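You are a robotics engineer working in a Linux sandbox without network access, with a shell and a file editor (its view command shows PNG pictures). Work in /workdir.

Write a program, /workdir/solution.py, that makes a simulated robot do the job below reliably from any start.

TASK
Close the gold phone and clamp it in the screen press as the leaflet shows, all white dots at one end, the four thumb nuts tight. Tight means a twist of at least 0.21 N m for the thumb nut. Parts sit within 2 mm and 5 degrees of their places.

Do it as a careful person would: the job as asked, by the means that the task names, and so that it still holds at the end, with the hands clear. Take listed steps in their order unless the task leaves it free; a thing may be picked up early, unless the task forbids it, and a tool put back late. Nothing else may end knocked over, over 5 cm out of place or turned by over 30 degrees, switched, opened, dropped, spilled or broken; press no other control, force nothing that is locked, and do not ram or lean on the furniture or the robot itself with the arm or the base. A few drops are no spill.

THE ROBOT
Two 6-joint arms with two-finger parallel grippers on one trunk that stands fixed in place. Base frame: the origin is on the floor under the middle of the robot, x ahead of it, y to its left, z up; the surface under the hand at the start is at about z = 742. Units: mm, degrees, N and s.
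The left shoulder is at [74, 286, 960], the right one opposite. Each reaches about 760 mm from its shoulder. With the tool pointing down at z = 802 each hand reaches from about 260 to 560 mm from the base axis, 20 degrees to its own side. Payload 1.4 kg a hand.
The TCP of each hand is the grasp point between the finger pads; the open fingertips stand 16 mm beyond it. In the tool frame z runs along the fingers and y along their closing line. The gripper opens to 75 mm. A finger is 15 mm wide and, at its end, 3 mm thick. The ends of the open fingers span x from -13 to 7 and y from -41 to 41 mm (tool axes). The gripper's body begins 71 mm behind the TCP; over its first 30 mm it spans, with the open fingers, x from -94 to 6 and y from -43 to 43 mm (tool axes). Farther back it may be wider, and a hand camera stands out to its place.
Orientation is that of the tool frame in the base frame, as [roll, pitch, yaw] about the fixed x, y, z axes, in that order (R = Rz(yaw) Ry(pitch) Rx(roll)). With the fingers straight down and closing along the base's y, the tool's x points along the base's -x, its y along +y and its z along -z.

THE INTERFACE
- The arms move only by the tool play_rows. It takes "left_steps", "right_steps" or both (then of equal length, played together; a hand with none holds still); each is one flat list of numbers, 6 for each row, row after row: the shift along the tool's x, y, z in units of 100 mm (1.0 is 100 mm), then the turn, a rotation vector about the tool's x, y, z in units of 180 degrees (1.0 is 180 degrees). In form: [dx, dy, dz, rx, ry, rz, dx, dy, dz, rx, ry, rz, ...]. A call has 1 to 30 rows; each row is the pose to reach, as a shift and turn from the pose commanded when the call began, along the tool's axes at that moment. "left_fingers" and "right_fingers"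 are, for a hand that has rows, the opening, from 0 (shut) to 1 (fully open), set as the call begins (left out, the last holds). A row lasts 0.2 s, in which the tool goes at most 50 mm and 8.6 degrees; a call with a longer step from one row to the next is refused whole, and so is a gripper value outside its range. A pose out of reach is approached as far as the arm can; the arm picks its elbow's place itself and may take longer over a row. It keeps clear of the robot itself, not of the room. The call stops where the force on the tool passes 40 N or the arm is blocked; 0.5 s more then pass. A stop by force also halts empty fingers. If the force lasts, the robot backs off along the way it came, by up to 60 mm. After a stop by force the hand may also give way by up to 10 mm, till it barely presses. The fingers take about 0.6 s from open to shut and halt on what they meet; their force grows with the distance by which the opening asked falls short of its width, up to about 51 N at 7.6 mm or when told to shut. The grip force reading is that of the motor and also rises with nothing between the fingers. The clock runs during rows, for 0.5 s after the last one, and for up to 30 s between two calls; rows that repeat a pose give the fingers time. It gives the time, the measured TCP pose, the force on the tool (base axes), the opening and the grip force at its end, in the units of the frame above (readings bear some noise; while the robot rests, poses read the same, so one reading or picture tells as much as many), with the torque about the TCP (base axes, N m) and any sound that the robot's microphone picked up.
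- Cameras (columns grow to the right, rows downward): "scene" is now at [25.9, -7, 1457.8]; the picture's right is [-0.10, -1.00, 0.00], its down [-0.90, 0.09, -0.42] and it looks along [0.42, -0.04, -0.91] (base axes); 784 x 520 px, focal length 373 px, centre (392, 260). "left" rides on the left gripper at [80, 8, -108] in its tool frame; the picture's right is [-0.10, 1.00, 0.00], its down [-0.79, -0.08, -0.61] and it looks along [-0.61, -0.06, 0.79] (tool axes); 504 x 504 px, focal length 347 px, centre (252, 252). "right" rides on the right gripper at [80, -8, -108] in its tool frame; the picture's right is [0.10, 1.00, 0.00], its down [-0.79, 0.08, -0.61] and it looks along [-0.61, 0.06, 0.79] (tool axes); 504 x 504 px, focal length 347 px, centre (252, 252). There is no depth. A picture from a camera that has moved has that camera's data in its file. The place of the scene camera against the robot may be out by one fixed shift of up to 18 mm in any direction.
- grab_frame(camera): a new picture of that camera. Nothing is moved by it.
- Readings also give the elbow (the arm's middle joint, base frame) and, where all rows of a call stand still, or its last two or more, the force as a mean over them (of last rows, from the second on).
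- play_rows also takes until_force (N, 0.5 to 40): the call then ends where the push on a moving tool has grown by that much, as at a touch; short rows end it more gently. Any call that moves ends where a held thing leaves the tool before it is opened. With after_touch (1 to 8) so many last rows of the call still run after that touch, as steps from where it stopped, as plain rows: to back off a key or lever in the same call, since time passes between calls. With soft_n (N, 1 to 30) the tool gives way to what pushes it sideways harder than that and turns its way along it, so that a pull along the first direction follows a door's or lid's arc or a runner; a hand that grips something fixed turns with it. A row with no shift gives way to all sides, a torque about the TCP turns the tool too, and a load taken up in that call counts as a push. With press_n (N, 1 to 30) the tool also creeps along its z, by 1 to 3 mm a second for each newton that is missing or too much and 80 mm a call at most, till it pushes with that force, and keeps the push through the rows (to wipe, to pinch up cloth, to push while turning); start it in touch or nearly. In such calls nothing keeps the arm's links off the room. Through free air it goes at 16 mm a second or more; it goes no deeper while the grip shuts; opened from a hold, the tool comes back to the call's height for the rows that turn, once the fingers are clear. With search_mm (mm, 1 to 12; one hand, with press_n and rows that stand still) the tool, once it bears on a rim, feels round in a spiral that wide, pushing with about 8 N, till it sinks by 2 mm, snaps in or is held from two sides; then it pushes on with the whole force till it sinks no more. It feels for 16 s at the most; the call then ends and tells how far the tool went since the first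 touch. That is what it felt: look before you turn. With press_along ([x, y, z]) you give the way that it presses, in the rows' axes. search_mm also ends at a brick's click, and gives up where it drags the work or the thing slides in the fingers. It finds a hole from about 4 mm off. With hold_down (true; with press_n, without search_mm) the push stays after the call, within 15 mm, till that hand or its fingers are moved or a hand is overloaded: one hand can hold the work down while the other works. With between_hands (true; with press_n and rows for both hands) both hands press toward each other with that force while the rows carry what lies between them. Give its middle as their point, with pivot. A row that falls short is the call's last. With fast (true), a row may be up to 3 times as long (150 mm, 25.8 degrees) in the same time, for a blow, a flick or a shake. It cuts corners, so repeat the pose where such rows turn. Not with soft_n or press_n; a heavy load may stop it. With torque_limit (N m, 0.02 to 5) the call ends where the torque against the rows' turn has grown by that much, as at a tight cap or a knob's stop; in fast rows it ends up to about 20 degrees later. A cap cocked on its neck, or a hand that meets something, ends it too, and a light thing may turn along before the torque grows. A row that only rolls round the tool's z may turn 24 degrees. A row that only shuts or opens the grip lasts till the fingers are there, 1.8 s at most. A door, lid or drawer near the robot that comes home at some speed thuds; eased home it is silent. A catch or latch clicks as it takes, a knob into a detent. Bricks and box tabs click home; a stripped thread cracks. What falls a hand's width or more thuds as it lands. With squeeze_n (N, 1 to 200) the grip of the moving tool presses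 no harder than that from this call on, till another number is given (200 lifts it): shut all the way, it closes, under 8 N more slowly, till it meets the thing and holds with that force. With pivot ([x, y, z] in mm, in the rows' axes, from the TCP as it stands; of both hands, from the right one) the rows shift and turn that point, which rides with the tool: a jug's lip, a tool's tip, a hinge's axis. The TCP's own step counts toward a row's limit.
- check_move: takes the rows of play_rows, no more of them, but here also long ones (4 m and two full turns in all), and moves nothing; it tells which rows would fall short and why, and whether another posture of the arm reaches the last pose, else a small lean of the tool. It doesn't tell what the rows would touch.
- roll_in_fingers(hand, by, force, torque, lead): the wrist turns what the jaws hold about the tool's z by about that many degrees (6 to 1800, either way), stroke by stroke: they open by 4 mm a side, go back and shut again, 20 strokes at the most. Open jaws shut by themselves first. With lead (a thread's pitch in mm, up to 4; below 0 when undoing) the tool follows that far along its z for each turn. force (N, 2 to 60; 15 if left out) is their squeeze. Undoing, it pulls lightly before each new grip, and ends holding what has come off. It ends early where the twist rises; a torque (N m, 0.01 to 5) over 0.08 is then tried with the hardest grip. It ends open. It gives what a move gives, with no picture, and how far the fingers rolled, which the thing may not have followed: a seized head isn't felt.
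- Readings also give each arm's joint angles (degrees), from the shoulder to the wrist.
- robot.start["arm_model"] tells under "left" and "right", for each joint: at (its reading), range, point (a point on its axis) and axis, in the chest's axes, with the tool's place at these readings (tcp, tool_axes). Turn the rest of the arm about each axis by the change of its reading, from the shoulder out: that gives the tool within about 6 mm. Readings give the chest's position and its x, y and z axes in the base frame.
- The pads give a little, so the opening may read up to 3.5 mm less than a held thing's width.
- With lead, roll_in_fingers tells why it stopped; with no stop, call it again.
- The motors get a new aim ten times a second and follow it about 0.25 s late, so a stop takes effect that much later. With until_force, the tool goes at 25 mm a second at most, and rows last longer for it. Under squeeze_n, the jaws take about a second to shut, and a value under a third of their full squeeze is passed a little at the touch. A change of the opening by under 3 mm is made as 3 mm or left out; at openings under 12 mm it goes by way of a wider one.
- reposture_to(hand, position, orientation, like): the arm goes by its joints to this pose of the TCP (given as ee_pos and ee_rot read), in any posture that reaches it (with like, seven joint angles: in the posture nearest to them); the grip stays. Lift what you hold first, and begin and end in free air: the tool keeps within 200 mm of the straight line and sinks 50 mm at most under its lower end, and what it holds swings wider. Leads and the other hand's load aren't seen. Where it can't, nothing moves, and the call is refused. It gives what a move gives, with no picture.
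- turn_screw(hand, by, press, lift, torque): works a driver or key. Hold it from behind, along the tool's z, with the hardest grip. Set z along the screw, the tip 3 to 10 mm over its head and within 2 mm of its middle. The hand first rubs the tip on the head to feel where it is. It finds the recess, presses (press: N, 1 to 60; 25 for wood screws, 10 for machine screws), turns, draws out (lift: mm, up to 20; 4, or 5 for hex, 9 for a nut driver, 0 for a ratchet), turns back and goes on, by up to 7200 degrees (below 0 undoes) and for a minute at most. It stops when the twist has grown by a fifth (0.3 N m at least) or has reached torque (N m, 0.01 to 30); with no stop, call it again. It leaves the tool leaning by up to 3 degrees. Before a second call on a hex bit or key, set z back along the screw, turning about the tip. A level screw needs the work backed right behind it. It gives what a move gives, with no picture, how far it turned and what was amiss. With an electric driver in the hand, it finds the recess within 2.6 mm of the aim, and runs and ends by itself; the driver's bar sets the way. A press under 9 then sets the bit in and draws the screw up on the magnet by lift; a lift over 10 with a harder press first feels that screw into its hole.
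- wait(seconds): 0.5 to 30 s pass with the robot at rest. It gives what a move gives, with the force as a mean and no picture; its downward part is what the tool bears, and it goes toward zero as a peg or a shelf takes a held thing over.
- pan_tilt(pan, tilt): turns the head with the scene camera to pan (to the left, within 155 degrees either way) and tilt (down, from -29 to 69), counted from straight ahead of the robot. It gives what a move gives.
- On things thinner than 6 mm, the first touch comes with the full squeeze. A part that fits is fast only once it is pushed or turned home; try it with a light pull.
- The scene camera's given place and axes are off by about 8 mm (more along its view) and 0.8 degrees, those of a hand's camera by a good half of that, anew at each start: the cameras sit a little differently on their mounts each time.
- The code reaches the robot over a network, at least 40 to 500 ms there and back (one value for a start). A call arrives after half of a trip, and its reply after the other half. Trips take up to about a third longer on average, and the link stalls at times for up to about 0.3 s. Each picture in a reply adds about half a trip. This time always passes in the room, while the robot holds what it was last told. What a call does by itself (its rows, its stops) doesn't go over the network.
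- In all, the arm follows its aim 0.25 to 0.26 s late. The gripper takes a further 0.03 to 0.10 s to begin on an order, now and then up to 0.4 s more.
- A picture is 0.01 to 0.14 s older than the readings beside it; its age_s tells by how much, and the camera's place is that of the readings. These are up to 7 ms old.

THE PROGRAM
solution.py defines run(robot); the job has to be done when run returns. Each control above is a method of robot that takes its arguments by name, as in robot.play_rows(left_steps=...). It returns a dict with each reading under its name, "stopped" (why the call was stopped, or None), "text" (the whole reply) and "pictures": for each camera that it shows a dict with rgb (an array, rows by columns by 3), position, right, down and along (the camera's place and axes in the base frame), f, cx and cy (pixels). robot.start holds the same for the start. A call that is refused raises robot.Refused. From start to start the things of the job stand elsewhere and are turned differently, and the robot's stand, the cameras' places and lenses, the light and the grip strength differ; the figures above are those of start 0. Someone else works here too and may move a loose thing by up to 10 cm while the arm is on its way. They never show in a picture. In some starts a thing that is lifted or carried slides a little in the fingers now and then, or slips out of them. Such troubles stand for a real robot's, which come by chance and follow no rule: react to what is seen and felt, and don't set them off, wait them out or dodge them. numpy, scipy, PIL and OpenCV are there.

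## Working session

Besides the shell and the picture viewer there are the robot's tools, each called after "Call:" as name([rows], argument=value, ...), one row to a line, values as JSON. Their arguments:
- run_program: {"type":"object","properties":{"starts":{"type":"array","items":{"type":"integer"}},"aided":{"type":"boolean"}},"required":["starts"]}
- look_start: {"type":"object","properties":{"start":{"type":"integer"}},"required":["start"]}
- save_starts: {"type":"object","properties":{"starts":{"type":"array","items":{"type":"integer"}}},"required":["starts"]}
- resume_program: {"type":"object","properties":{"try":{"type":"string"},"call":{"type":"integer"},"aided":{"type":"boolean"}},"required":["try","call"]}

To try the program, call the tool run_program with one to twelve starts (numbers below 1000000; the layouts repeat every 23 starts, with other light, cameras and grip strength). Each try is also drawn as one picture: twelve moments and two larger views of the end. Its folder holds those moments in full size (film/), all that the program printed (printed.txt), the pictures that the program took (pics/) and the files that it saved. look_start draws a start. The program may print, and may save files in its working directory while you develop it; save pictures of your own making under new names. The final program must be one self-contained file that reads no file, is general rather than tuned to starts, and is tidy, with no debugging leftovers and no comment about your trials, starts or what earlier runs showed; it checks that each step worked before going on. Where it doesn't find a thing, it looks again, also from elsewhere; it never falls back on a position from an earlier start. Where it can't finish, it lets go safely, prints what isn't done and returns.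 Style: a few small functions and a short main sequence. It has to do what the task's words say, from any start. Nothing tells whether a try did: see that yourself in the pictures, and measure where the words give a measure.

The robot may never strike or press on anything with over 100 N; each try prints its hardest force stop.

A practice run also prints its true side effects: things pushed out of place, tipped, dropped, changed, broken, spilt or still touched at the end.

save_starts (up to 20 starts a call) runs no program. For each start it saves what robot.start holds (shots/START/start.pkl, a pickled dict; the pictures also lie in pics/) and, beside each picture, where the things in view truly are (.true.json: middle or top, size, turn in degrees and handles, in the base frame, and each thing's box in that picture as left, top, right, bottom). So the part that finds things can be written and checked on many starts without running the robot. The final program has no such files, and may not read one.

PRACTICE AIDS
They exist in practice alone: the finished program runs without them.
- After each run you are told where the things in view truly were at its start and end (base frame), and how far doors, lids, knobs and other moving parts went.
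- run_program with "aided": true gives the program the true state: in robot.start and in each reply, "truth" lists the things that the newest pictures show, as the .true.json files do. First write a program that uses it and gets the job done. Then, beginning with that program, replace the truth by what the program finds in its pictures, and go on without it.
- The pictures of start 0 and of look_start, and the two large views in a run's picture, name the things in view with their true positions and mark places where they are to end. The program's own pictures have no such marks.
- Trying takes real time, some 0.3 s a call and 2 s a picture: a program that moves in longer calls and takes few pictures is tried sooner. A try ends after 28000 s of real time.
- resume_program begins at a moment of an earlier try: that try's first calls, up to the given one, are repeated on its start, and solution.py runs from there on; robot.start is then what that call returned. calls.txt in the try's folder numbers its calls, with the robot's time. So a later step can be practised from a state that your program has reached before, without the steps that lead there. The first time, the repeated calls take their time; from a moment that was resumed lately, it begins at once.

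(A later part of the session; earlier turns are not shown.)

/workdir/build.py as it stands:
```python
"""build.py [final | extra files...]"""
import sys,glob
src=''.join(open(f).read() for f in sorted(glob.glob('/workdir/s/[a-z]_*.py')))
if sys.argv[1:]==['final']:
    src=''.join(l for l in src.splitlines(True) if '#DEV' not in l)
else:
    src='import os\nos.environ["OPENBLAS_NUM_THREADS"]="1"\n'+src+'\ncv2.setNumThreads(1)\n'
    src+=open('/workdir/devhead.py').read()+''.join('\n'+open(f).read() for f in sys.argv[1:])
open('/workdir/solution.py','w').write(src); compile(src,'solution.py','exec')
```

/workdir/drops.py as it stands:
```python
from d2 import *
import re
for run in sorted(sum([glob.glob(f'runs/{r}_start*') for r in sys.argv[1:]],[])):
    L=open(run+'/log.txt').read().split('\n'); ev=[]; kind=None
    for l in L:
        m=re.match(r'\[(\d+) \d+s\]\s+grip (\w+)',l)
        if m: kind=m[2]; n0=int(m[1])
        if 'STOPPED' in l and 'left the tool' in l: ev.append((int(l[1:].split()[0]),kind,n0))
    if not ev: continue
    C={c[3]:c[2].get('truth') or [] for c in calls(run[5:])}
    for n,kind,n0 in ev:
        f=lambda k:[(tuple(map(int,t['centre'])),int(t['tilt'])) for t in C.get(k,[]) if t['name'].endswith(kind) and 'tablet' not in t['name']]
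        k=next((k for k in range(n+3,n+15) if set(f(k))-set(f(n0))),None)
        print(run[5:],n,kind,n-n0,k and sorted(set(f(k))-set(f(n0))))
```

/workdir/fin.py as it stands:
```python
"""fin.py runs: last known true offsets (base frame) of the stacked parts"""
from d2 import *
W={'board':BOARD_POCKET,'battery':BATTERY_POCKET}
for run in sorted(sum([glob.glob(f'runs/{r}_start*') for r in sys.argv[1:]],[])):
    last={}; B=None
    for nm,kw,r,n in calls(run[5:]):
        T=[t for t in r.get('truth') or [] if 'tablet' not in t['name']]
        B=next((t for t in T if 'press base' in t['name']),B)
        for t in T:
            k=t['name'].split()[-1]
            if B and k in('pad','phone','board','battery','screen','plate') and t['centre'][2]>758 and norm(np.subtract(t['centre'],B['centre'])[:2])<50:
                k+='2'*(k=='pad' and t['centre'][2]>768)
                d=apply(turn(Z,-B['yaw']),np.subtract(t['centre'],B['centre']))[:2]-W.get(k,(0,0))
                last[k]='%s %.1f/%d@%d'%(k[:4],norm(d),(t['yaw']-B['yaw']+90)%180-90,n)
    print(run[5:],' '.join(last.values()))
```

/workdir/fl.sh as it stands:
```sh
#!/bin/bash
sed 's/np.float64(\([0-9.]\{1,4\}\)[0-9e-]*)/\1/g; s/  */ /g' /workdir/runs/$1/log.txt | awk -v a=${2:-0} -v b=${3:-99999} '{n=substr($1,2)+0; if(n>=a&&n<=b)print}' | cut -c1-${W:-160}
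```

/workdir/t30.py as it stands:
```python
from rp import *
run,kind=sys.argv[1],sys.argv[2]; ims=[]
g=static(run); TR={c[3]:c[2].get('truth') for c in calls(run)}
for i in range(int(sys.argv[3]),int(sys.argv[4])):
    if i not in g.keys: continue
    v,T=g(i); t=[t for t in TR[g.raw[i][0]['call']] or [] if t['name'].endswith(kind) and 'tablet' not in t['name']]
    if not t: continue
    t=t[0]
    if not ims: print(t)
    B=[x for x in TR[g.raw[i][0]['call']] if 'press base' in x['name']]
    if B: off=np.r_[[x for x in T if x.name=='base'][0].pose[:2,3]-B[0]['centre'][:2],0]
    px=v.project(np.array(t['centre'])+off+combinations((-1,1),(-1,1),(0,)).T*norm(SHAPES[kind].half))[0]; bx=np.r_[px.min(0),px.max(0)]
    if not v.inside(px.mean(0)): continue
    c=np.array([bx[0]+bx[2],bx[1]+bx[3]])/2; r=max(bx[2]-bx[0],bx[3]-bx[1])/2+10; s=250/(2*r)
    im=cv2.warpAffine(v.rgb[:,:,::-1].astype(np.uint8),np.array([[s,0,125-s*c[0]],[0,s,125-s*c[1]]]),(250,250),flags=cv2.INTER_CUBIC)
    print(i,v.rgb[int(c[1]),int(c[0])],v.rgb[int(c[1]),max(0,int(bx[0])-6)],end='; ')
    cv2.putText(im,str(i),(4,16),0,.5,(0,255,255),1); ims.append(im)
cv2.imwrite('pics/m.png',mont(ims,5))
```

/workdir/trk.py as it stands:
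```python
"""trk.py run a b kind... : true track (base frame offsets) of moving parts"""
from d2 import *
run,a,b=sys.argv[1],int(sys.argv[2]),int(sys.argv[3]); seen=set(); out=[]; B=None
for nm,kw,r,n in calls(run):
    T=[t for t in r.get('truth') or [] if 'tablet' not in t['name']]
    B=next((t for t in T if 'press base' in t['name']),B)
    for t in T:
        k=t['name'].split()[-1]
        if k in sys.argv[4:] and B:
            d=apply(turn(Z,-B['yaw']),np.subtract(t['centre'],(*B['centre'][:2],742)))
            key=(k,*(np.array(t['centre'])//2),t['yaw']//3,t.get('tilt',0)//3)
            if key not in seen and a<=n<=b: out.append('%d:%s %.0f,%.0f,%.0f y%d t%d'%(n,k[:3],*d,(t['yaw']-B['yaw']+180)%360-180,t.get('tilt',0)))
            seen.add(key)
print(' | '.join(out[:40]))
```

Call:
resume_program(try="032_start49", call=166, aided=true)

```text
start 49: the program ran to its end; ended at 440 s after 85 calls; force stops 0; side effects: none; picture: runs/037_start49/film.png
truly, at the start (base frame, mm): screen press base middle [559.0, 240.0, 770.0], turned -44.0 degrees; pressing pad middle [269.0, 190.0, 744.0], turned -49.0 degrees; open gold phone middle [643.0, 99.0, 745.0], turned 43.0 degrees; small logic board middle [539.0, 36.0, 744.0], turned 117.0 degrees; narrow silver battery middle [568.0, -88.0, 744.0], turned -140.0 degrees; small phone screen middle [712.0, 46.0, 751.0], turned 43.0 degrees; pressing pad middle [402.0, 106.0, 744.0], turned 36.0 degrees; press plate middle [367.0, 298.0, 756.0], turned 47.0 degrees; thumb nut middle [451.0, 36.0, 749.0], turned -142.0 degrees; thumb nut middle [500.0, -64.0, 749.0], turned -179.0 degrees; thumb nut middle [623.0, -31.0, 749.0], turned -152.0 degrees; thumb nut middle [447.0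, 216.0, 749.0], turned -28.0 degrees; shield can middle [194.0, 322.0, 744.0], turned -45.0 degrees; tablet main board middle [223.0, 400.0, 751.0], turned -45.0 degrees; tablet battery middle [325.0, 445.0, 745.0], turned -45.0 degrees; tablet battery middle [269.0, 502.0, 745.0], turned -45.0 degrees
truly, at the end (base frame, mm): screen press base middle [559.0, 240.0, 770.0], turned -44.0 degrees; pressing pad middle [269.0, 190.0, 744.0], turned -49.0 degrees; open gold phone middle [558.0, 240.0, 766.0], turned -44.0 degrees; small logic board middle [528.0, 265.0, 766.0], turned -44.0 degrees; narrow silver battery middle [573.0, 226.0, 766.0], turned -44.0 degrees; small phone screen middle [712.0, 46.0, 751.0], turned 43.0 degrees; pressing pad middle [559.0, 240.0, 760.0], turned -44.0 degrees; press plate middle [367.0, 298.0, 756.0], turned 47.0 degrees; thumb nut middle [451.0, 36.0, 749.0], turned -142.0 degrees; thumb nut middle [500.0, -64.0, 749.0], turned -179.0 degrees; thumb nut middle [623.0, -31.0, 749.0], turned -152.0 degrees; thumb nut middle [447.0, 216.0, 749.0], turned -28.0 degrees; tablet main board middle [223.0, 400.0, 751.0], turned -45.0 degrees; shield can middle [194.0, 322.0, 744.0], turned -45.0 degrees; tablet battery middle [269.0, 502.0, 745.0], turned -45.0 degrees; tablet battery middle [325.0, 445.0, 745.0], turned -45.0 degrees
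```

```bash
cd /workdir && W=130 ./fl.sh 037_start49 | grep -v "vantage\|MARK\|swinging\|steer\|route\| pic \|pick miss\| grip " | head -40; python3 trk.py 037_start49 0 9999 battery | cut -c1-800; python3 t30.py 037_start49 battery 45 55 2>&1 | tail -1 | cut -c1-300
```

```text
[166 285s] turn up right 0.08 48.00 107.99 0.05 -5.06
[177 305s] held [ 0.66 -0.13 1.46 0.23 -0.09 -0.09] 0.91
[190 331s] find battery [427.34 137.28 746.12] 167.63 180.00 0.99 47.84 0.96
[190 331s] find battery [427.41 137.3 746. ] 167.63 180.00 0.99 47.84 0.96
[190 331s] found battery [427.34 137.28 746.12] 167.63 180.00 0.99 1.95 3
[190 331s] FAULT flipped battery
[190 331s] turn up left 180.00 48.00 72.00 0.17 -5.07
[201 352s] held [0.36 0.06 0.85 0.13 1.04 0.18] 0.98
[209 367s] second look [0.45, 0.94] [0.45, 0.94]
[215 379s] find battery [335.44 121.92 742.01] -114.92 0.00 0.99 69.72 0.91
[215 379s] find battery [335.45 121.92 742. ] -114.92 0.00 0.99 69.72 0.91
[215 379s] find battery [335.68 121.82 746.11] -115.12 180.00 0.88 52.99 0.79
[215 379s] find battery [335.73 121.84 746. ] -115.12 180.00 0.88 52.98 0.79
[215 379s] found battery [335.44 121.92 742.01] -114.92 0.00 0.99 1.90 5
[215 379s] plan battery left direct off -11 az 180 lean 16 0.01 0.37 0.52 [-30. 32. 103. 43. 18. 87.] [-7. 57. 50. 58. 11. 38.]
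[226 400s] held [ 0.56 0.01 0.98 -0.26 0.45 -0.06] 0.99
[241 423s] misfit battery [-0.41 0.26 -0.03 0.33 0.08 -0.13] 0.98
[244 427s] misfit battery [-0.28 0.32 0.17 0.18 -0.15 -0.08] 0.97
0:bat 234,-230,2 y-96 t0 | 178:bat 234,-232,27 y-96 t5 | 179:bat 18,-144,92 y-149 t111 | 181:bat 19,-145,67 y-150 t112 | 182:bat 19,-146,62 y-152 t112 | 183:bat 18,-145,59 y-151 t112 | 185:bat -3,-160,2 y-149 t180 | 202:bat -3,-159,33 y-149 t180 | 203:bat -65,-207,87 y-79 t74 | 205:bat -67,-207,61 y-76 t72 | 206:bat -67,-207,58 y-77 t73 | 207:bat -68,-207,56 y-76 t72 | 210:bat -59,-233,2 y-72 t0 | 227:bat -60,-233,32 y-72 t0 | 228:bat 18,-5,59 y-1 t0 | 230:bat 18,-4,29 y0 t1 | 231:bat 22,-1,30 y-1 t0 | 233:bat 18,-2,27 y0 t1 | 234:bat 20,-0,28 y0 t0 | 235:bat 21,1,28 y0 t1 | 238:bat 21,0,26 y0 t1 | 240:bat 20,-0,24 y0 t0
45 [106. 106. 103.] [87. 83. 81.]; 46 [103.  97.  97.] [109. 106. 103.]; 47 [172. 166. 157.] [87. 83. 81.]; 48 [182. 171. 160.] [104. 100.  93.]; 49 [152. 142. 132.] [95. 91. 86.]; 50 [102.  95.  86.] [87. 85. 80.]; 51 [68. 61. 55.] [83. 79. 74.]; 52 [49. 43. 39.] [75. 70. 66.]; 53 [184. 176. 170.] 
```

View /workdir/pics/m.png

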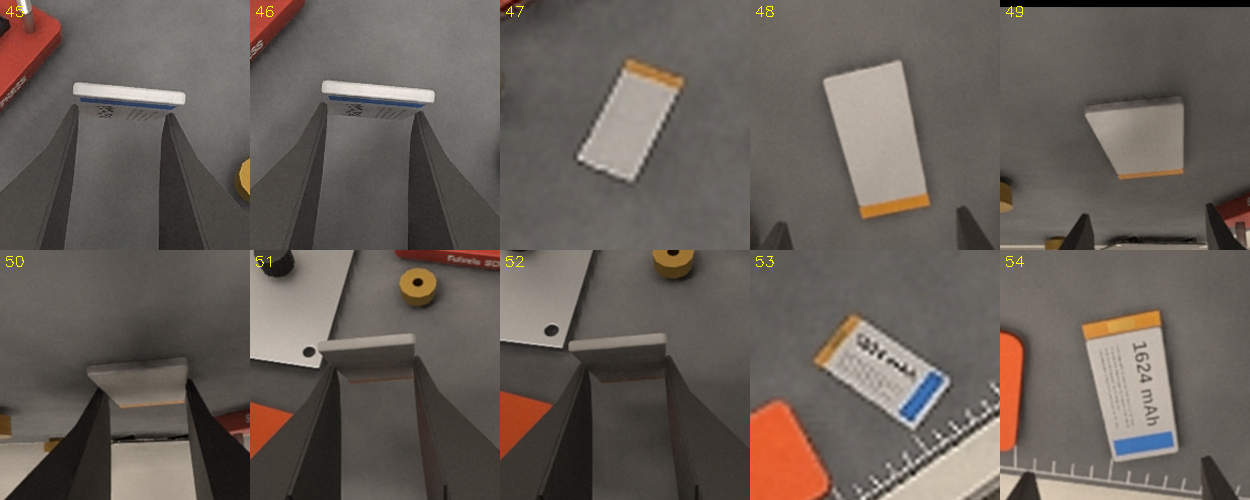

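```bash
cd /workdir && echo "{}" > faults.txt; python3 build.py
```

```text
(no output)
```

Call:
run_program(starts=[56,57,58,59,60,61,62,63,64,65,66,71], aided=true)

```text
start 56: the program ran to its end; ended at 1358 s after 894 calls; force stops 0; side effects: none; picture: runs/038_start56/film.png
truly, at the start (base frame, mm): screen press base middle [507.0, 141.0, 770.0], turned 59.0 degrees; pressing pad middle [236.0, 171.0, 744.0], turned -43.0 degrees; open gold phone middle [619.0, 74.0, 745.0], turned 45.0 degrees; small logic board middle [518.0, -152.0, 744.0], turned 46.0 degrees; narrow silver battery middle [473.0, -95.0, 744.0], turned -140.0 degrees; small phone screen middle [674.0, 15.0, 751.0], turned 47.0 degrees; pressing pad middle [348.0, 63.0, 744.0], turned -55.0 degrees; press plate middle [424.0, 315.0, 756.0], turned -46.0 degrees; thumb nut middle [422.0, -20.0, 749.0], turned -28.0 degrees; thumb nut middle [563.0, -6.0, 749.0], turned 127.0 degrees; thumb nut middle [548.0, -102.0, 749.0], turned 105.0 degrees; thumb nut middle [347.0, 183.0, 749.0], turned 68.0 degrees; tablet battery middle [290.0, 410.0, 745.0], turned -45.0 degrees; tablet main board middle [187.0, 364.0, 751.0], turned -45.0 degrees; tablet battery middle [233.0, 467.0, 745.0], turned -45.0 degrees; press leaflet middle [697.0, 308.0, 873.0], turned -48.0 degrees
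truly, at the end (base frame, mm): screen press base middle [507.0, 141.0, 770.0], turned 59.0 degrees; press plate middle [505.0, 141.0, 791.0], turned -121.0 degrees; thumb nut middle [506.0, 226.0, 790.0], turned -22.0 degrees; thumb nut middle [431.0, 103.0, 790.0], turned 148.0 degrees; thumb nut middle [583.0, 179.0, 790.0], turned 125.0 degrees; thumb nut middle [508.0, 57.0, 790.0], turned -159.0 degrees; tablet main board middle [187.0, 364.0, 751.0], turned -45.0 degrees; tablet battery middle [233.0, 467.0, 745.0], turned -45.0 degrees; tablet battery middle [290.0, 410.0, 745.0], turned -45.0 degrees; open tablet middle [92.0, 573.0, 755.0], turned -45.0 degrees; tablet leaflet middle [254.0, 734.0, 873.0], turned -45.0 degrees

start 57: the program ran to its end; ended at 1410 s after 826 calls; force stops 0; side effects: none; picture: runs/038_start57/film.png
truly, at the start (base frame, mm): screen press base middle [494.0, 177.0, 770.0], turned -46.0 degrees; pressing pad middle [229.0, 161.0, 744.0], turned -41.0 degrees; open gold phone middle [619.0, 70.0, 745.0], turned 49.0 degrees; small logic board middle [537.0, -143.0, 744.0], turned 17.0 degrees; narrow silver battery middle [444.0, -35.0, 744.0], turned -38.0 degrees; small phone screen middle [674.0, 11.0, 751.0], turned 44.0 degrees; pressing pad middle [352.0, 44.0, 744.0], turned -115.0 degrees; press plate middle [368.0, 307.0, 756.0], turned 45.0 degrees; thumb nut middle [530.0, -2.0, 749.0], turned 47.0 degrees; thumb nut middle [496.0, -99.0, 749.0], turned -145.0 degrees; thumb nut middle [599.0, -62.0, 749.0], turned 158.0 degrees; thumb nut middle [309.0, 186.0, 749.0], turned -26.0 degrees; tablet main board middle [187.0, 364.0, 751.0], turned -45.0 degrees; tablet battery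 middle [290.0, 410.0, 745.0], turned -45.0 degrees; tablet battery middle [233.0, 467.0, 745.0], turned -45.0 degrees
truly, at the end (base frame, mm): screen press base middle [494.0, 178.0, 770.0], turned -46.0 degrees; press plate middle [493.0, 177.0, 791.0], turned 134.0 degrees; thumb nut middle [576.0, 157.0, 790.0], turned 45.0 degrees; thumb nut middle [411.0, 198.0, 790.0], turned -145.0 degrees; thumb nut middle [512.0, 95.0, 790.0], turned 155.0 degrees; thumb nut middle [476.0, 260.0, 790.0], turned -30.0 degrees; tablet main board middle [187.0, 364.0, 751.0], turned -45.0 degrees; tablet battery middle [233.0, 467.0, 745.0], turned -45.0 degrees; tablet battery middle [290.0, 410.0, 745.0], turned -45.0 degrees; open tablet middle [92.0, 573.0, 755.0], turned -45.0 degrees; tablet leaflet middle [254.0, 734.0, 873.0], turned -45.0 degrees

start 58: the program ran to its end; ended at 1704 s after 1186 calls; force stops 0; side effects: none; picture: runs/038_start58/film.png
truly, at the start (base frame, mm): screen press base middle [508.0, 122.0, 770.0], turned -50.0 degrees; pressing pad middle [257.0, 107.0, 744.0], turned -34.0 degrees; open gold phone middle [610.0, 22.0, 745.0], turned 46.0 degrees; small logic board middle [433.0, -5.0, 744.0], turned -133.0 degrees; narrow silver battery middle [447.0, -93.0, 744.0], turned -127.0 degrees; small phone screen middle [676.0, -59.0, 751.0], turned 49.0 degrees; pressing pad middle [341.0, -19.0, 744.0], turned -43.0 degrees; press plate middle [366.0, 219.0, 756.0], turned 43.0 degrees; thumb nut middle [487.0, -144.0, 749.0], turned -11.0 degrees; thumb nut middle [581.0, -139.0, 749.0], turned 44.0 degrees; thumb nut middle [629.0, -190.0, 747.0], turned 60.0 degrees; thumb nut middle [403.0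, 36.0, 749.0], turned -137.0 degrees; tablet main board middle [187.0, 293.0, 751.0], turned -45.0 degrees; tablet battery middle [290.0, 339.0, 745.0], turned -45.0 degrees; tablet battery middle [233.0, 396.0, 745.0], turned -45.0 degrees; press leaflet middle [629.0, 319.0, 873.0], turned -45.0 degrees
truly, at the end (base frame, mm): screen press base middle [508.0, 122.0, 770.0], turned -50.0 degrees; press plate middle [507.0, 122.0, 791.0], turned -50.0 degrees; thumb nut middle [427.0, 148.0, 790.0], turned 17.0 degrees; thumb nut middle [496.0, 206.0, 790.0], turned -23.0 degrees; thumb nut middle [520.0, 38.0, 790.0], turned 120.0 degrees; thumb nut middle [588.0, 96.0, 790.0], turned -155.0 degrees; tablet battery middle [233.0, 396.0, 745.0], turned -45.0 degrees; tablet main board middle [187.0, 293.0, 751.0], turned -45.0 degrees; tablet battery middle [290.0, 339.0, 745.0], turned -45.0 degrees; open tablet middle [92.0, 502.0, 755.0], turned -45.0 degrees; tablet leaflet middle [254.0, 664.0, 873.0], turned -45.0 degrees

start 59: the program ran to its end; ended at 918 s after 575 calls; force stops 0; side effects: none; picture: runs/038_start59/film.png
truly, at the start (base frame, mm): screen press base middle [469.0, 211.0, 770.0], turned -13.0 degrees; pressing pad middle [203.0, 186.0, 744.0], turned -44.0 degrees; open gold phone middle [596.0, 106.0, 745.0], turned 49.0 degrees; small logic board middle [387.0, 96.0, 744.0], turned 94.0 degrees; narrow silver battery middle [298.0, 188.0, 744.0], turned 137.0 degrees; small phone screen middle [647.0, 46.0, 751.0], turned 45.0 degrees; pressing pad middle [325.0, 85.0, 744.0], turned -66.0 degrees; press plate middle [325.0, 339.0, 756.0], turned 47.0 degrees; thumb nut middle [532.0,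 18.0, 749.0], turned 9.0 degrees; thumb nut middle [439.0, 56.0, 749.0], turned -54.0 degrees; thumb nut middle [521.0, -163.0, 747.0], turned 107.0 degrees; thumb nut middle [240.0, 247.0, 749.0], turned 143.0 degrees; tablet battery middle [255.0, 445.0, 745.0], turned -45.0 degrees; tablet main board middle [152.0, 400.0, 751.0], turned -45.0 degrees; tablet battery middle [198.0, 502.0, 745.0], turned -45.0 degrees; press leaflet middle [674.0, 342.0, 873.0], turned -45.0 degrees
truly, at the end (base frame, mm): screen press base middle [469.0, 211.0, 770.0], turned -13.0 degrees; pressing pad middle [203.0, 186.0, 744.0], turned -44.0 degrees; open gold phone middle [468.0, 212.0, 766.0], turned -13.0 degrees; small logic board middle [430.0, 218.0, 766.0], turned -13.0 degrees; narrow silver battery middle [488.0, 208.0, 766.0], turned -13.0 degrees; small phone screen middle [647.0, 46.0, 751.0], turned 45.0 degrees; pressing pad middle [469.0, 212.0, 760.0], turned -13.0 degrees; press plate middle [325.0, 339.0, 756.0], turned 47.0 degrees; thumb nut middle [532.0, 18.0, 749.0], turned 9.0 degrees; thumb nut middle [439.0, 56.0, 749.0], turned -54.0 degrees; thumb nut middle [521.0, -163.0, 747.0], turned 107.0 degrees; thumb nut middle [240.0, 247.0, 749.0], turned 143.0 degrees; tablet main board middle [152.0, 400.0, 751.0], turned -45.0 degrees; tablet battery middle [255.0, 445.0, 745.0], turned -45.0 degrees; tablet battery middle [198.0, 502.0, 745.0], turned -45.0 degrees; open tablet middle [57.0, 608.0, 755.0], turned -45.0 degrees
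Stopped: the screen was not gripped. Not done: screen, second pad, plate, a nut, a nut, a nut, a nut, tightening the nuts

start 60: the program ran to its end; ended at 908 s after 503 calls; force stops 0; side effects: none; picture: runs/038_start60/film.png
truly, at the start (base frame, mm): screen press base middle [479.0, 247.0, 770.0], turned -44.0 degrees; pressing pad middle [230.0, 230.0, 744.0], turned -45.0 degrees; open gold phone middle [623.0, 148.0, 745.0], turned 52.0 degrees; small logic board middle [600.0, -56.0, 744.0], turned 128.0 degrees; narrow silver battery middle [520.0, -47.0, 744.0], turned 68.0 degrees; small phone screen middle [681.0, 86.0, 751.0], turned 46.0 degrees; pressing pad middle [363.0, 138.0, 744.0], turned -64.0 degrees; press plate middle [367.0, 374.0, 756.0], turned 44.0 degrees; thumb nut middle [490.0, 42.0, 749.0], turned 110.0 degrees; thumb nut middle [537.0, 92.0, 749.0], turned -32.0 degrees; thumb nut middle [565.0, 41.0, 749.0], turned 112.0 degrees; thumb nut middle [288.0, 266.0, 749.0], turned -170.0 degrees; tablet main board middle [187.0, 435.0, 751.0], turned -45.0 degrees; tablet battery middle [290.0, 481.0, 745.0], turned -45.0 degrees; tablet battery middle [233.0, 537.0, 745.0], turned -45.0 degrees; press leaflet middle [711.0, 348.0, 873.0], turned -46.0 degrees
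truly, at the end (base frame, mm): screen press base middle [479.0, 247.0, 770.0], turned -44.0 degrees; press plate middle [479.0, 248.0, 793.0], turned 136.0 degrees; thumb nut middle [490.0, 42.0, 749.0], turned 110.0 degrees; thumb nut middle [396.0, 265.0, 796.0], turned 73.0 degrees; thumb nut middle [562.0, 229.0, 791.0], turned 150.0 degrees; thumb nut middle [288.0, 266.0, 749.0], turned -170.0 degrees; tablet main board middle [187.0, 435.0, 751.0], turned -45.0 degrees; shield can middle [159.0, 357.0, 744.0], turned -45.0 degrees; battery bridge middle [120.0, 396.0, 744.0], turned -45.0 degrees; battery bridge middle [81.0, 435.0, 744.0], turned -45.0 degrees; tablet battery middle [290.0, 481.0, 745.0], turned -45.0 degrees; tablet battery middle [233.0, 537.0, 745.0], turned -45.0 degrees; antenna block middle [11.0, 520.0, 745.0], turned -45.0 degrees; open tablet middle [92.0, 643.0, 755.0], turned -45.0 degrees; tablet speaker middle [-32.0, 562.0, 745.0], turned -45.0 degrees; tablet leaflet middle [254.0, 805.0, 873.0], turned -45.0 degrees
Stopped: the left arm: stopped in row 6 (left hand): the held thing left the tool; the commanded pose is now the measured one. Not done: a nut, a nut, a nut, tightening the nuts

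start 61: the program ran to its end; ended at 1357 s after 869 calls; force stops 0; side effects: none; picture: runs/038_start61/film.png
truly, at the start (base frame, mm): screen press base middle [497.0, 195.0, 770.0], turned -51.0 degrees; pressing pad middle [259.0, 150.0, 744.0], turned -60.0 degrees; open gold phone middle [595.0, 57.0, 745.0], turned 42.0 degrees; small logic board middle [465.0, 39.0, 744.0], turned 92.0 degrees; narrow silver battery middle [439.0, -69.0, 744.0], turned -32.0 degrees; small phone screen middle [674.0, 15.0, 751.0], turned 49.0 degrees; pressing pad middle [351.0, 21.0, 744.0], turned -72.0 degrees; press plate middle [368.0, 304.0, 756.0], turned 45.0 degrees; thumb nut middle [595.0, -65.0, 749.0], turned -150.0 degrees; thumb nut middle [509.0, -56.0, 749.0], turned -24.0 degrees; thumb nut middle [529.0, -124.0, 749.0], turned 53.0 degrees; thumb nut middle [413.0, 114.0, 749.0], turned 41.0 degrees; tablet main board middle [187.0, 364.0, 751.0], turned -45.0 degrees; tablet battery middle [290.0, 410.0, 745.0], turned -45.0 degrees; tablet battery middle [233.0, 467.0, 745.0], turned -45.0 degrees; press leaflet middle [649.0, 351.0, 873.0], turned -46.0 degrees
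truly, at the end (base frame, mm): screen press base middle [497.0, 195.0, 770.0], turned -51.0 degrees; press plate middle [498.0, 194.0, 791.0], turned 129.0 degrees; thumb nut middle [507.0, 110.0, 790.0], turned -142.0 degrees; thumb nut middle [417.0, 223.0, 790.0], turned -26.0 degrees; thumb nut middle [488.0, 279.0, 790.0], turned 76.0 degrees; thumb nut middle [578.0, 167.0, 790.0], turned 39.0 degrees; tablet main board middle [187.0, 364.0, 751.0], turned -45.0 degrees; tablet battery middle [233.0, 467.0, 745.0], turned -45.0 degrees; tablet battery middle [290.0, 410.0, 745.0], turned -45.0 degrees; open tablet middle [92.0, 573.0, 755.0], turned -45.0 degrees; tablet leaflet middle [254.0, 734.0, 873.0], turned -45.0 degrees

start 62: the program ran to its end; ended at 1340 s after 851 calls; force stops 0; side effects: none; picture: runs/038_start62/film.png
truly, at the start (base frame, mm): screen press base middle [493.0, 152.0, 770.0], turned -43.0 degrees; pressing pad middle [407.0, -23.0, 744.0], turned 44.0 degrees; open gold phone middle [619.0, 74.0, 745.0], turned 45.0 degrees; small logic board middle [427.0, -111.0, 744.0], turned 62.0 degrees; narrow silver battery middle [492.0, -55.0, 744.0], turned -47.0 degrees; small phone screen middle [682.0, 11.0, 751.0], turned 45.0 degrees; pressing pad middle [353.0, 90.0, 744.0], turned 109.0 degrees; press plate middle [368.0, 304.0, 756.0], turned 45.0 degrees; thumb nut middle [542.0, -4.0, 749.0], turned -175.0 degrees; thumb nut middle [525.0, -117.0, 749.0], turned 50.0 degrees; thumb nut middle [605.0, -106.0, 749.0], turned 43.0 degrees; thumb nut middle [277.0, 206.0, 749.0], turned 166.0 degrees; tablet main board middle [187.0, 364.0, 751.0], turned -45.0 degrees; tablet battery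 middle [290.0, 410.0, 745.0], turned -45.0 degrees; tablet battery middle [233.0, 467.0, 745.0], turned -45.0 degrees
truly, at the end (base frame, mm): screen press base middle [493.0, 152.0, 770.0], turned -43.0 degrees; press plate middle [492.0, 152.0, 791.0], turned 137.0 degrees; thumb nut middle [410.0, 167.0, 790.0], turned -174.0 degrees; thumb nut middle [471.0, 234.0, 790.0], turned 52.0 degrees; thumb nut middle [516.0, 70.0, 790.0], turned 50.0 degrees; thumb nut middle [577.0, 136.0, 790.0], turned -172.0 degrees; tablet main board middle [187.0, 364.0, 751.0], turned -45.0 degrees; tablet battery middle [233.0, 467.0, 745.0], turned -45.0 degrees; tablet battery middle [290.0, 410.0, 745.0], turned -45.0 degrees; open tablet middle [92.0, 573.0, 755.0], turned -45.0 degrees; tablet leaflet middle [254.0, 734.0, 873.0], turned -45.0 degrees

start 63: the program ran to its end; ended at 1524 s after 994 calls; force stops 0; side effects: none; picture: runs/038_start63/film.png
truly, at the start (base frame, mm): screen press base middle [493.0, 228.0, 770.0], turned -43.0 degrees; pressing pad middle [269.0, 192.0, 744.0], turned -40.0 degrees; open gold phone middle [618.0, 155.0, 745.0], turned 48.0 degrees; small logic board middle [434.0, 56.0, 744.0], turned -23.0 degrees; narrow silver battery middle [562.0, -43.0, 744.0], turned 151.0 degrees; small phone screen middle [682.0, 81.0, 751.0], turned 45.0 degrees; pressing pad middle [385.0, 128.0, 744.0], turned 41.0 degrees; press plate middle [398.0, 381.0, 756.0], turned -130.0 degrees; thumb nut middle [447.0, -11.0, 749.0], turned 46.0 degrees; thumb nut middle [528.0, 66.0, 749.0], turned -37.0 degrees; thumb nut middle [505.0, 4.0, 749.0], turned 146.0 degrees; thumb nut middle [260.0, 317.0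, 749.0], turned -166.0 degrees; tablet main board middle [187.0, 435.0, 751.0], turned -45.0 degrees; tablet battery middle [290.0, 481.0, 745.0], turned -45.0 degrees; tablet battery middle [233.0, 537.0, 745.0], turned -45.0 degrees; press leaflet middle [696.0, 395.0, 873.0], turned -45.0 degrees
truly, at the end (base frame, mm): screen press base middle [493.0, 228.0, 770.0], turned -43.0 degrees; press plate middle [492.0, 228.0, 791.0], turned -43.0 degrees; thumb nut middle [471.0, 310.0, 791.0], turned 102.0 degrees; thumb nut middle [577.0, 212.0, 791.0], turned 21.0 degrees; thumb nut middle [410.0, 244.0, 790.0], turned 108.0 degrees; thumb nut middle [515.0, 146.0, 790.0], turned -119.0 degrees; tablet main board middle [187.0, 435.0, 751.0], turned -45.0 degrees; tablet battery middle [290.0, 481.0, 745.0], turned -45.0 degrees; tablet battery middle [233.0, 537.0, 745.0], turned -45.0 degrees; open tablet middle [92.0, 643.0, 755.0], turned -45.0 degrees; tablet leaflet middle [254.0, 805.0, 873.0], turned -45.0 degrees

start 64: the program ran to its end; ended at 1722 s after 1117 calls; force stops 0; side effects: none; picture: runs/038_start64/film.png
truly, at the start (base frame, mm): screen press base middle [503.0, 272.0, 770.0], turned 116.0 degrees; pressing pad middle [230.0, 230.0, 744.0], turned -45.0 degrees; open gold phone middle [624.0, 154.0, 745.0], turned 40.0 degrees; small logic board middle [533.0, -112.0, 744.0], turned 162.0 degrees; narrow silver battery middle [453.0, 46.0, 744.0], turned -58.0 degrees; small phone screen middle [674.0, 84.0, 751.0], turned 43.0 degrees; pressing pad middle [378.0, 159.0, 744.0], turned -87.0 degrees; press plate middle [355.0, 384.0, 756.0], turned 47.0 degrees; thumb nut middle [537.0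, 75.0, 749.0], turned 83.0 degrees; thumb nut middle [565.0, -12.0, 749.0], turned -167.0 degrees; thumb nut middle [490.0, -71.0, 749.0], turned 88.0 degrees; thumb nut middle [287.0, 276.0, 749.0], turned -70.0 degrees; tablet main board middle [187.0, 435.0, 751.0], turned -45.0 degrees; tablet battery middle [290.0, 481.0, 745.0], turned -45.0 degrees; tablet battery middle [233.0, 537.0, 745.0], turned -45.0 degrees
truly, at the end (base frame, mm): screen press base middle [503.0, 272.0, 770.0], turned 116.0 degrees; press plate middle [503.0, 271.0, 791.0], turned -64.0 degrees; thumb nut middle [432.0, 317.0, 790.0], turned -118.0 degrees; thumb nut middle [575.0, 226.0, 790.0], turned -155.0 degrees; thumb nut middle [494.0, 187.0, 790.0], turned 82.0 degrees; thumb nut middle [513.0, 356.0, 790.0], turned 71.0 degrees; tablet main board middle [187.0, 435.0, 751.0], turned -45.0 degrees; tablet battery middle [290.0, 481.0, 745.0], turned -45.0 degrees; tablet battery middle [233.0, 537.0, 745.0], turned -45.0 degrees; antenna block middle [11.0, 520.0, 745.0], turned -45.0 degrees; open tablet middle [92.0, 643.0, 755.0], turned -45.0 degrees; tablet speaker middle [-32.0, 562.0, 745.0], turned -45.0 degrees; press leaflet middle [603.0, 460.0, 873.0], turned -45.0 degrees

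start 65: the program ran to its end; ended at 653 s after 406 calls; force stops 0; side effects: none; picture: runs/038_start65/film.png
truly, at the start (base frame, mm): screen press base middle [463.0, 196.0, 770.0], turned 143.0 degrees; pressing pad middle [208.0, 180.0, 744.0], turned -47.0 degrees; open gold phone middle [594.0, 116.0, 745.0], turned 44.0 degrees; small logic board middle [506.0, -94.0, 744.0], turned 79.0 degrees; narrow silver battery middle [434.0, -26.0, 744.0], turned 161.0 degrees; small phone screen middle [643.0, 54.0, 751.0], turned 45.0 degrees; pressing pad middle [360.0, 80.0, 744.0], turned -173.0 degrees; press plate middle [341.0, 330.0, 756.0], turned 49.0 degrees; thumb nut middle [457.0, 30.0, 749.0], turned -124.0 degrees; thumb nut middle [503.0, 2.0, 749.0], turned -143.0 degrees; thumb nut middle [578.0, -22.0, 749.0], turned 152.0 degrees; thumb nut middle [249.0, 240.0, 749.0], turned -109.0 degrees; tablet battery middle [255.0, 445.0, 745.0], turned -45.0 degrees; tablet main board middle [152.0, 400.0, 751.0], turned -45.0 degrees; press leaflet middle [581.0, 404.0, 873.0], turned -44.0 degrees; tablet battery middle [198.0, 502.0, 745.0], turned -45.0 degrees
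truly, at the end (base frame, mm): screen press base middle [463.0, 196.0, 770.0], turned 143.0 degrees; pressing pad middle [208.0, 180.0, 744.0], turned -47.0 degrees; open gold phone middle [463.0, 196.0, 766.0], turned 143.0 degrees; small logic board middle [497.0, 175.0, 766.0], turned 143.0 degrees; narrow silver battery middle [434.0, -26.0, 744.0], turned 161.0 degrees; small phone screen middle [643.0, 54.0, 751.0], turned 45.0 degrees; pressing pad middle [463.0, 196.0, 760.0], turned 142.0 degrees; press plate middle [341.0, 330.0, 756.0], turned 49.0 degrees; thumb nut middle [457.0, 30.0, 749.0], turned -124.0 degrees; thumb nut middle [503.0, 2.0, 749.0], turned -143.0 degrees; thumb nut middle [578.0, -22.0, 749.0], turned 152.0 degrees; thumb nut middle [249.0, 240.0, 749.0], turned -109.0 degrees; tablet main board middle [152.0, 400.0, 751.0], turned -45.0 degrees; tablet battery middle [255.0, 445.0, 745.0], turned -45.0 degrees; tablet battery middle [198.0, 502.0, 745.0], turned -45.0 degrees; open tablet middle [57.0, 608.0, 755.0], turned -45.0 degrees
Stopped: the board was not gripped. Not done: board, battery, screen, second pad, plate, a nut, a nut, a nut, a nut, tightening the nuts

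start 66: the program ran to its end; ended at 1712 s after 1140 calls; force stops 0; side effects: none; picture: runs/038_start66/film.png
truly, at the start (base frame, mm): screen press base middle [546.0, 154.0, 770.0], turned -46.0 degrees; pressing pad middle [270.0, 135.0, 744.0], turned -47.0 degrees; open gold phone middle [659.0, 31.0, 745.0], turned 40.0 degrees; small logic board middle [486.0, 42.0, 744.0], turned 132.0 degrees; narrow silver battery middle [634.0, -135.0, 744.0], turned -90.0 degrees; small phone screen middle [718.0, -25.0, 751.0], turned 45.0 degrees; pressing pad middle [383.0, 23.0, 744.0], turned -44.0 degrees; press plate middle [407.0, 253.0, 756.0], turned 49.0 degrees; thumb nut middle [546.0, 15.0, 749.0], turned -128.0 degrees; thumb nut middle [474.0, -44.0, 749.0], turned 67.0 degrees; thumb nut middle [562.0, -101.0, 749.0], turned -168.0 degrees; thumb nut middle [401.0, 97.0, 749.0], turned -70.0 degrees; shield can middle [194.0, 251.0, 744.0], turned -45.0 degrees; tablet main board middle [223.0, 329.0, 751.0], turned -45.0 degrees; tablet battery middle [325.0, 375.0, 745.0], turned -45.0 degrees; tablet battery middle [269.0, 431.0, 745.0], turned -45.0 degrees
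truly, at the end (base frame, mm): screen press base middle [546.0, 154.0, 770.0], turned -46.0 degrees; press plate middle [546.0, 154.0, 791.0], turned 134.0 degrees; thumb nut middle [528.0, 237.0, 790.0], turned -137.0 degrees; thumb nut middle [628.0, 133.0, 790.0], turned 63.0 degrees; thumb nut middle [564.0, 71.0, 790.0], turned -144.0 degrees; thumb nut middle [463.0, 174.0, 790.0], turned -72.0 degrees; tablet main board middle [223.0, 329.0, 751.0], turned -45.0 degrees; tablet battery middle [269.0, 431.0, 745.0], turned -45.0 degrees; tablet battery middle [325.0, 375.0, 745.0], turned -45.0 degrees; shield can middle [194.0, 251.0, 744.0], turned -45.0 degrees; open tablet middle [127.0, 537.0, 755.0], turned -45.0 degrees; tablet leaflet middle [289.0, 699.0, 873.0], turned -45.0 degrees

start 71: the program ran to its end; ended at 1489 s after 858 calls; force stops 0; side effects: none; picture: runs/038_start71/film.png
truly, at the start (base frame, mm): screen press base middle [473.0, 276.0, 770.0], turned -150.0 degrees; pressing pad middle [280.0, 301.0, 744.0], turned -131.0 degrees; open gold phone middle [610.0, 226.0, 745.0], turned 49.0 degrees; small logic board middle [524.0, 20.0, 744.0], turned -107.0 degrees; narrow silver battery middle [501.0, 158.0, 744.0], turned 39.0 degrees; small phone screen middle [682.0, 152.0, 751.0], turned 45.0 degrees; pressing pad middle [349.0, 122.0, 744.0], turned -75.0 degrees; press plate middle [368.0, 446.0, 756.0], turned 47.0 degrees; thumb nut middle [576.0, 123.0, 749.0], turned 157.0 degrees; thumb nut middle [516.0, 97.0, 749.0], turned 51.0 degrees; thumb nut middle [592.0, -22.0, 747.0], turned -100.0 degrees; thumb nut middle [240.0, 351.0, 749.0], turned -51.0 degrees; tablet main board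 middle [187.0, 506.0, 751.0], turned -45.0 degrees; tablet battery middle [290.0, 552.0, 745.0], turned -45.0 degrees; tablet battery middle [233.0, 608.0, 745.0], turned -45.0 degrees; press leaflet middle [658.0, 491.0, 873.0], turned -40.0 degrees
truly, at the end (base frame, mm): screen press base middle [473.0, 276.0, 770.0], turned -150.0 degrees; press plate middle [472.0, 276.0, 791.0], turned 30.0 degrees; thumb nut middle [513.0, 351.0, 790.0], turned -173.0 degrees; thumb nut middle [433.0, 201.0, 790.0], turned -79.0 degrees; thumb nut middle [558.0, 273.0, 790.0], turned -116.0 degrees; thumb nut middle [388.0, 280.0, 790.0], turned -56.0 degrees; tablet main board middle [187.0, 506.0, 751.0], turned -45.0 degrees; tablet battery middle [290.0, 552.0, 745.0], turned -45.0 degrees; tablet battery middle [233.0, 608.0, 745.0], turned -45.0 degrees; open tablet middle [92.0, 714.0, 755.0], turned -45.0 degrees
```

```bash
cd /workdir && wc -l s/*.py && python3 fin.py 038 2>&1 | tail -40 && python3 drops.py 038 2>&1 | tail -20
```

```text
  123 s/a_geometry.py
  129 s/b_shapes.py
   66 s/c_belief.py
  279 s/d_vision.py
  153 s/e_arm.py
  161 s/f_bench.py
  306 s/g_plan.py
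   96 s/h_skills.py
  269 s/i_parts.py
  135 s/j_nuts.py
   53 s/z_main.py
 1770 total
038_start56 pad2 1.0/0@893 pad 0.0/0@893 phon 1.0/0@893 boar 1.1/0@893 batt 0.9/0@893 scre 1.4/0@893 plat 2.0/0@894
038_start57 pad2 2.2/0@825 pad 0.0/0@825 phon 1.4/0@825 boar 1.2/1@825 batt 1.1/0@825 scre 1.4/0@825 plat 1.4/0@826
038_start58 pad2 2.2/0@1185 pad 1.0/0@1186 phon 1.0/0@1186 boar 1.9/0@1185 batt 1.1/0@1185 scre 1.4/0@1185 plat 1.0/0@1186
038_start59 pad2 1.0/0@45 pad 1.0/0@575 phon 1.4/0@575 boar 1.2/0@575 batt 1.6/0@575
038_start60 pad2 0.0/-1@502 pad 0.0/0@503 phon 0.0/0@503 boar 0.2/0@502 batt 0.4/0@502 scre 1.4/-1@503 plat 1.0/0@503
038_start61 pad2 2.0/0@868 pad 1.0/0@868 phon 1.0/0@868 boar 1.0/0@868 batt 0.6/0@868 scre 2.0/0@868 plat 1.4/0@869
038_start62 pad2 0.0/0@850 pad 1.0/0@850 phon 1.0/0@850 boar 0.7/1@850 batt 1.4/0@850 scre 0.0/0@850 plat 1.0/0@851
038_start63 pad2 9.4/1@993 pad 0.0/0@994 phon 0.0/0@994 boar 0.7/0@993 batt 0.9/1@994 scre 1.0/0@994 plat 1.0/0@994
038_start64 pad2 1.4/0@1117 pad 1.0/0@1117 phon 0.0/0@1117 boar 0.3/0@1116 batt 0.2/0@1116 scre 1.0/0@1117 plat 1.0/0@1117
038_start65 pad2 0.0/-1@49 pad 0.0/-1@406 phon 0.0/0@406 boar 1.1/0@406
038_start66 pad2 0.0/0@1139 pad 1.0/0@1140 phon 0.0/0@1139 boar 0.3/0@1139 batt 0.4/0@1139 scre 1.0/0@1139 plat 0.0/0@1140
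038_start71 pad2 0.0/-1@858 pad 1.0/0@858 phon 1.0/0@858 boar 0.7/0@466 batt 0.3/0@858 scre 0.0/0@858 plat 1.0/0@858
038_start60 464 nut 29 [((396, 265, 796), 0), ((562, 229, 791), 0)]
038_start60 473 nut 38 [((396, 265, 796), 0), ((562, 229, 791), 0)]
038_start60 488 nut 53 [((396, 265, 796), 0), ((562, 229, 791), 0)]
038_start60 496 nut 61 [((396, 265, 796), 0), ((562, 229, 791), 0)]
038_start64 172 board 2 [((391, 153, 744), 0)]
038_start64 273 screen 3 [((414, 231, 744), 0)]
038_start65 123 board 5 [((495, 173, 767), 3)]
038_start71 460 nut 3 [((591, -14, 748), 8)]
```

```bash
cd /workdir && cat lg.sh fl.sh; ls; ls -d */038* | head -20
```

```text
#!/bin/bash
# lg.sh run [from to] : short log
grep -v "steer\|route\| pic \|twist\|stroke \| gap \|pick miss\|  grip\|find " /workdir/runs/$1/log.txt | sed 's/np.float64(\([0-9.]\{1,4\}\)[0-9e-]*)/\1/g; s/  */ /g' | awk -v a=${2:-0} -v b=${3:-99999} '{n=substr($1,2)+0; if(n>=a&&n<=b)print}' | cut -c1-${W:-150}
#!/bin/bash
sed 's/np.float64(\([0-9.]\{1,4\}\)[0-9e-]*)/\1/g; s/  */ /g' /workdir/runs/$1/log.txt | awk -v a=${2:-0} -v b=${3:-99999} '{n=substr($1,2)+0; if(n>=a&&n<=b)print}' | cut -c1-${W:-160}
G.json
att.py
ba.py
ba0.pkl
bias.py
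build.py
d2.py
dev.py
devhead.py
drops.py
e1.py
e2.py
e3.py
e4.py
e5.py
e6.py
e9.py
ed.py
errdata.py
faults.txt
fin.py
firstpics.pkl
fit.py
fl.sh
geo.py
jj.py
lg.sh
limit.txt
mont.py
nplot.py
nutturns.py
ny.py
o0.txt
p2.py
pics
r1.py
r2.py
r3.py
refit.py
resume.txt
rp.py
runs
s
s_v1
s_v2
s_v3
s_v4
s_v5
shots
slips.py
solution.py
src
start0
sv.py
t1.py
t10.py
t11.py
t12.py
t13.py
t14.py
t15.py
t16.py
t17.py
t18.py
t19.py
t2.py
t20.py
t21.py
t22.py
t23.py
t24.py
t25.py
t26.py
t27.py
t28.py
t29.py
t3.py
t30.py
t31.py
t32.py
t33.npy
t33.py
t34.py
t4.py
t5.py
t6.py
t7.py
t8.py
t9.py
tab.py
tr.py
trk.py
tt.py
tw.sh
x1.py
x2.py
x3.py
x4.py
x5.py
x6.py
x7.py
zoom.py
runs/038_start56
runs/038_start57
runs/038_start58
runs/038_start59
runs/038_start60
runs/038_start61
runs/038_start62
runs/038_start63
runs/038_start64
runs/038_start65
runs/038_start66
runs/038_start71
```

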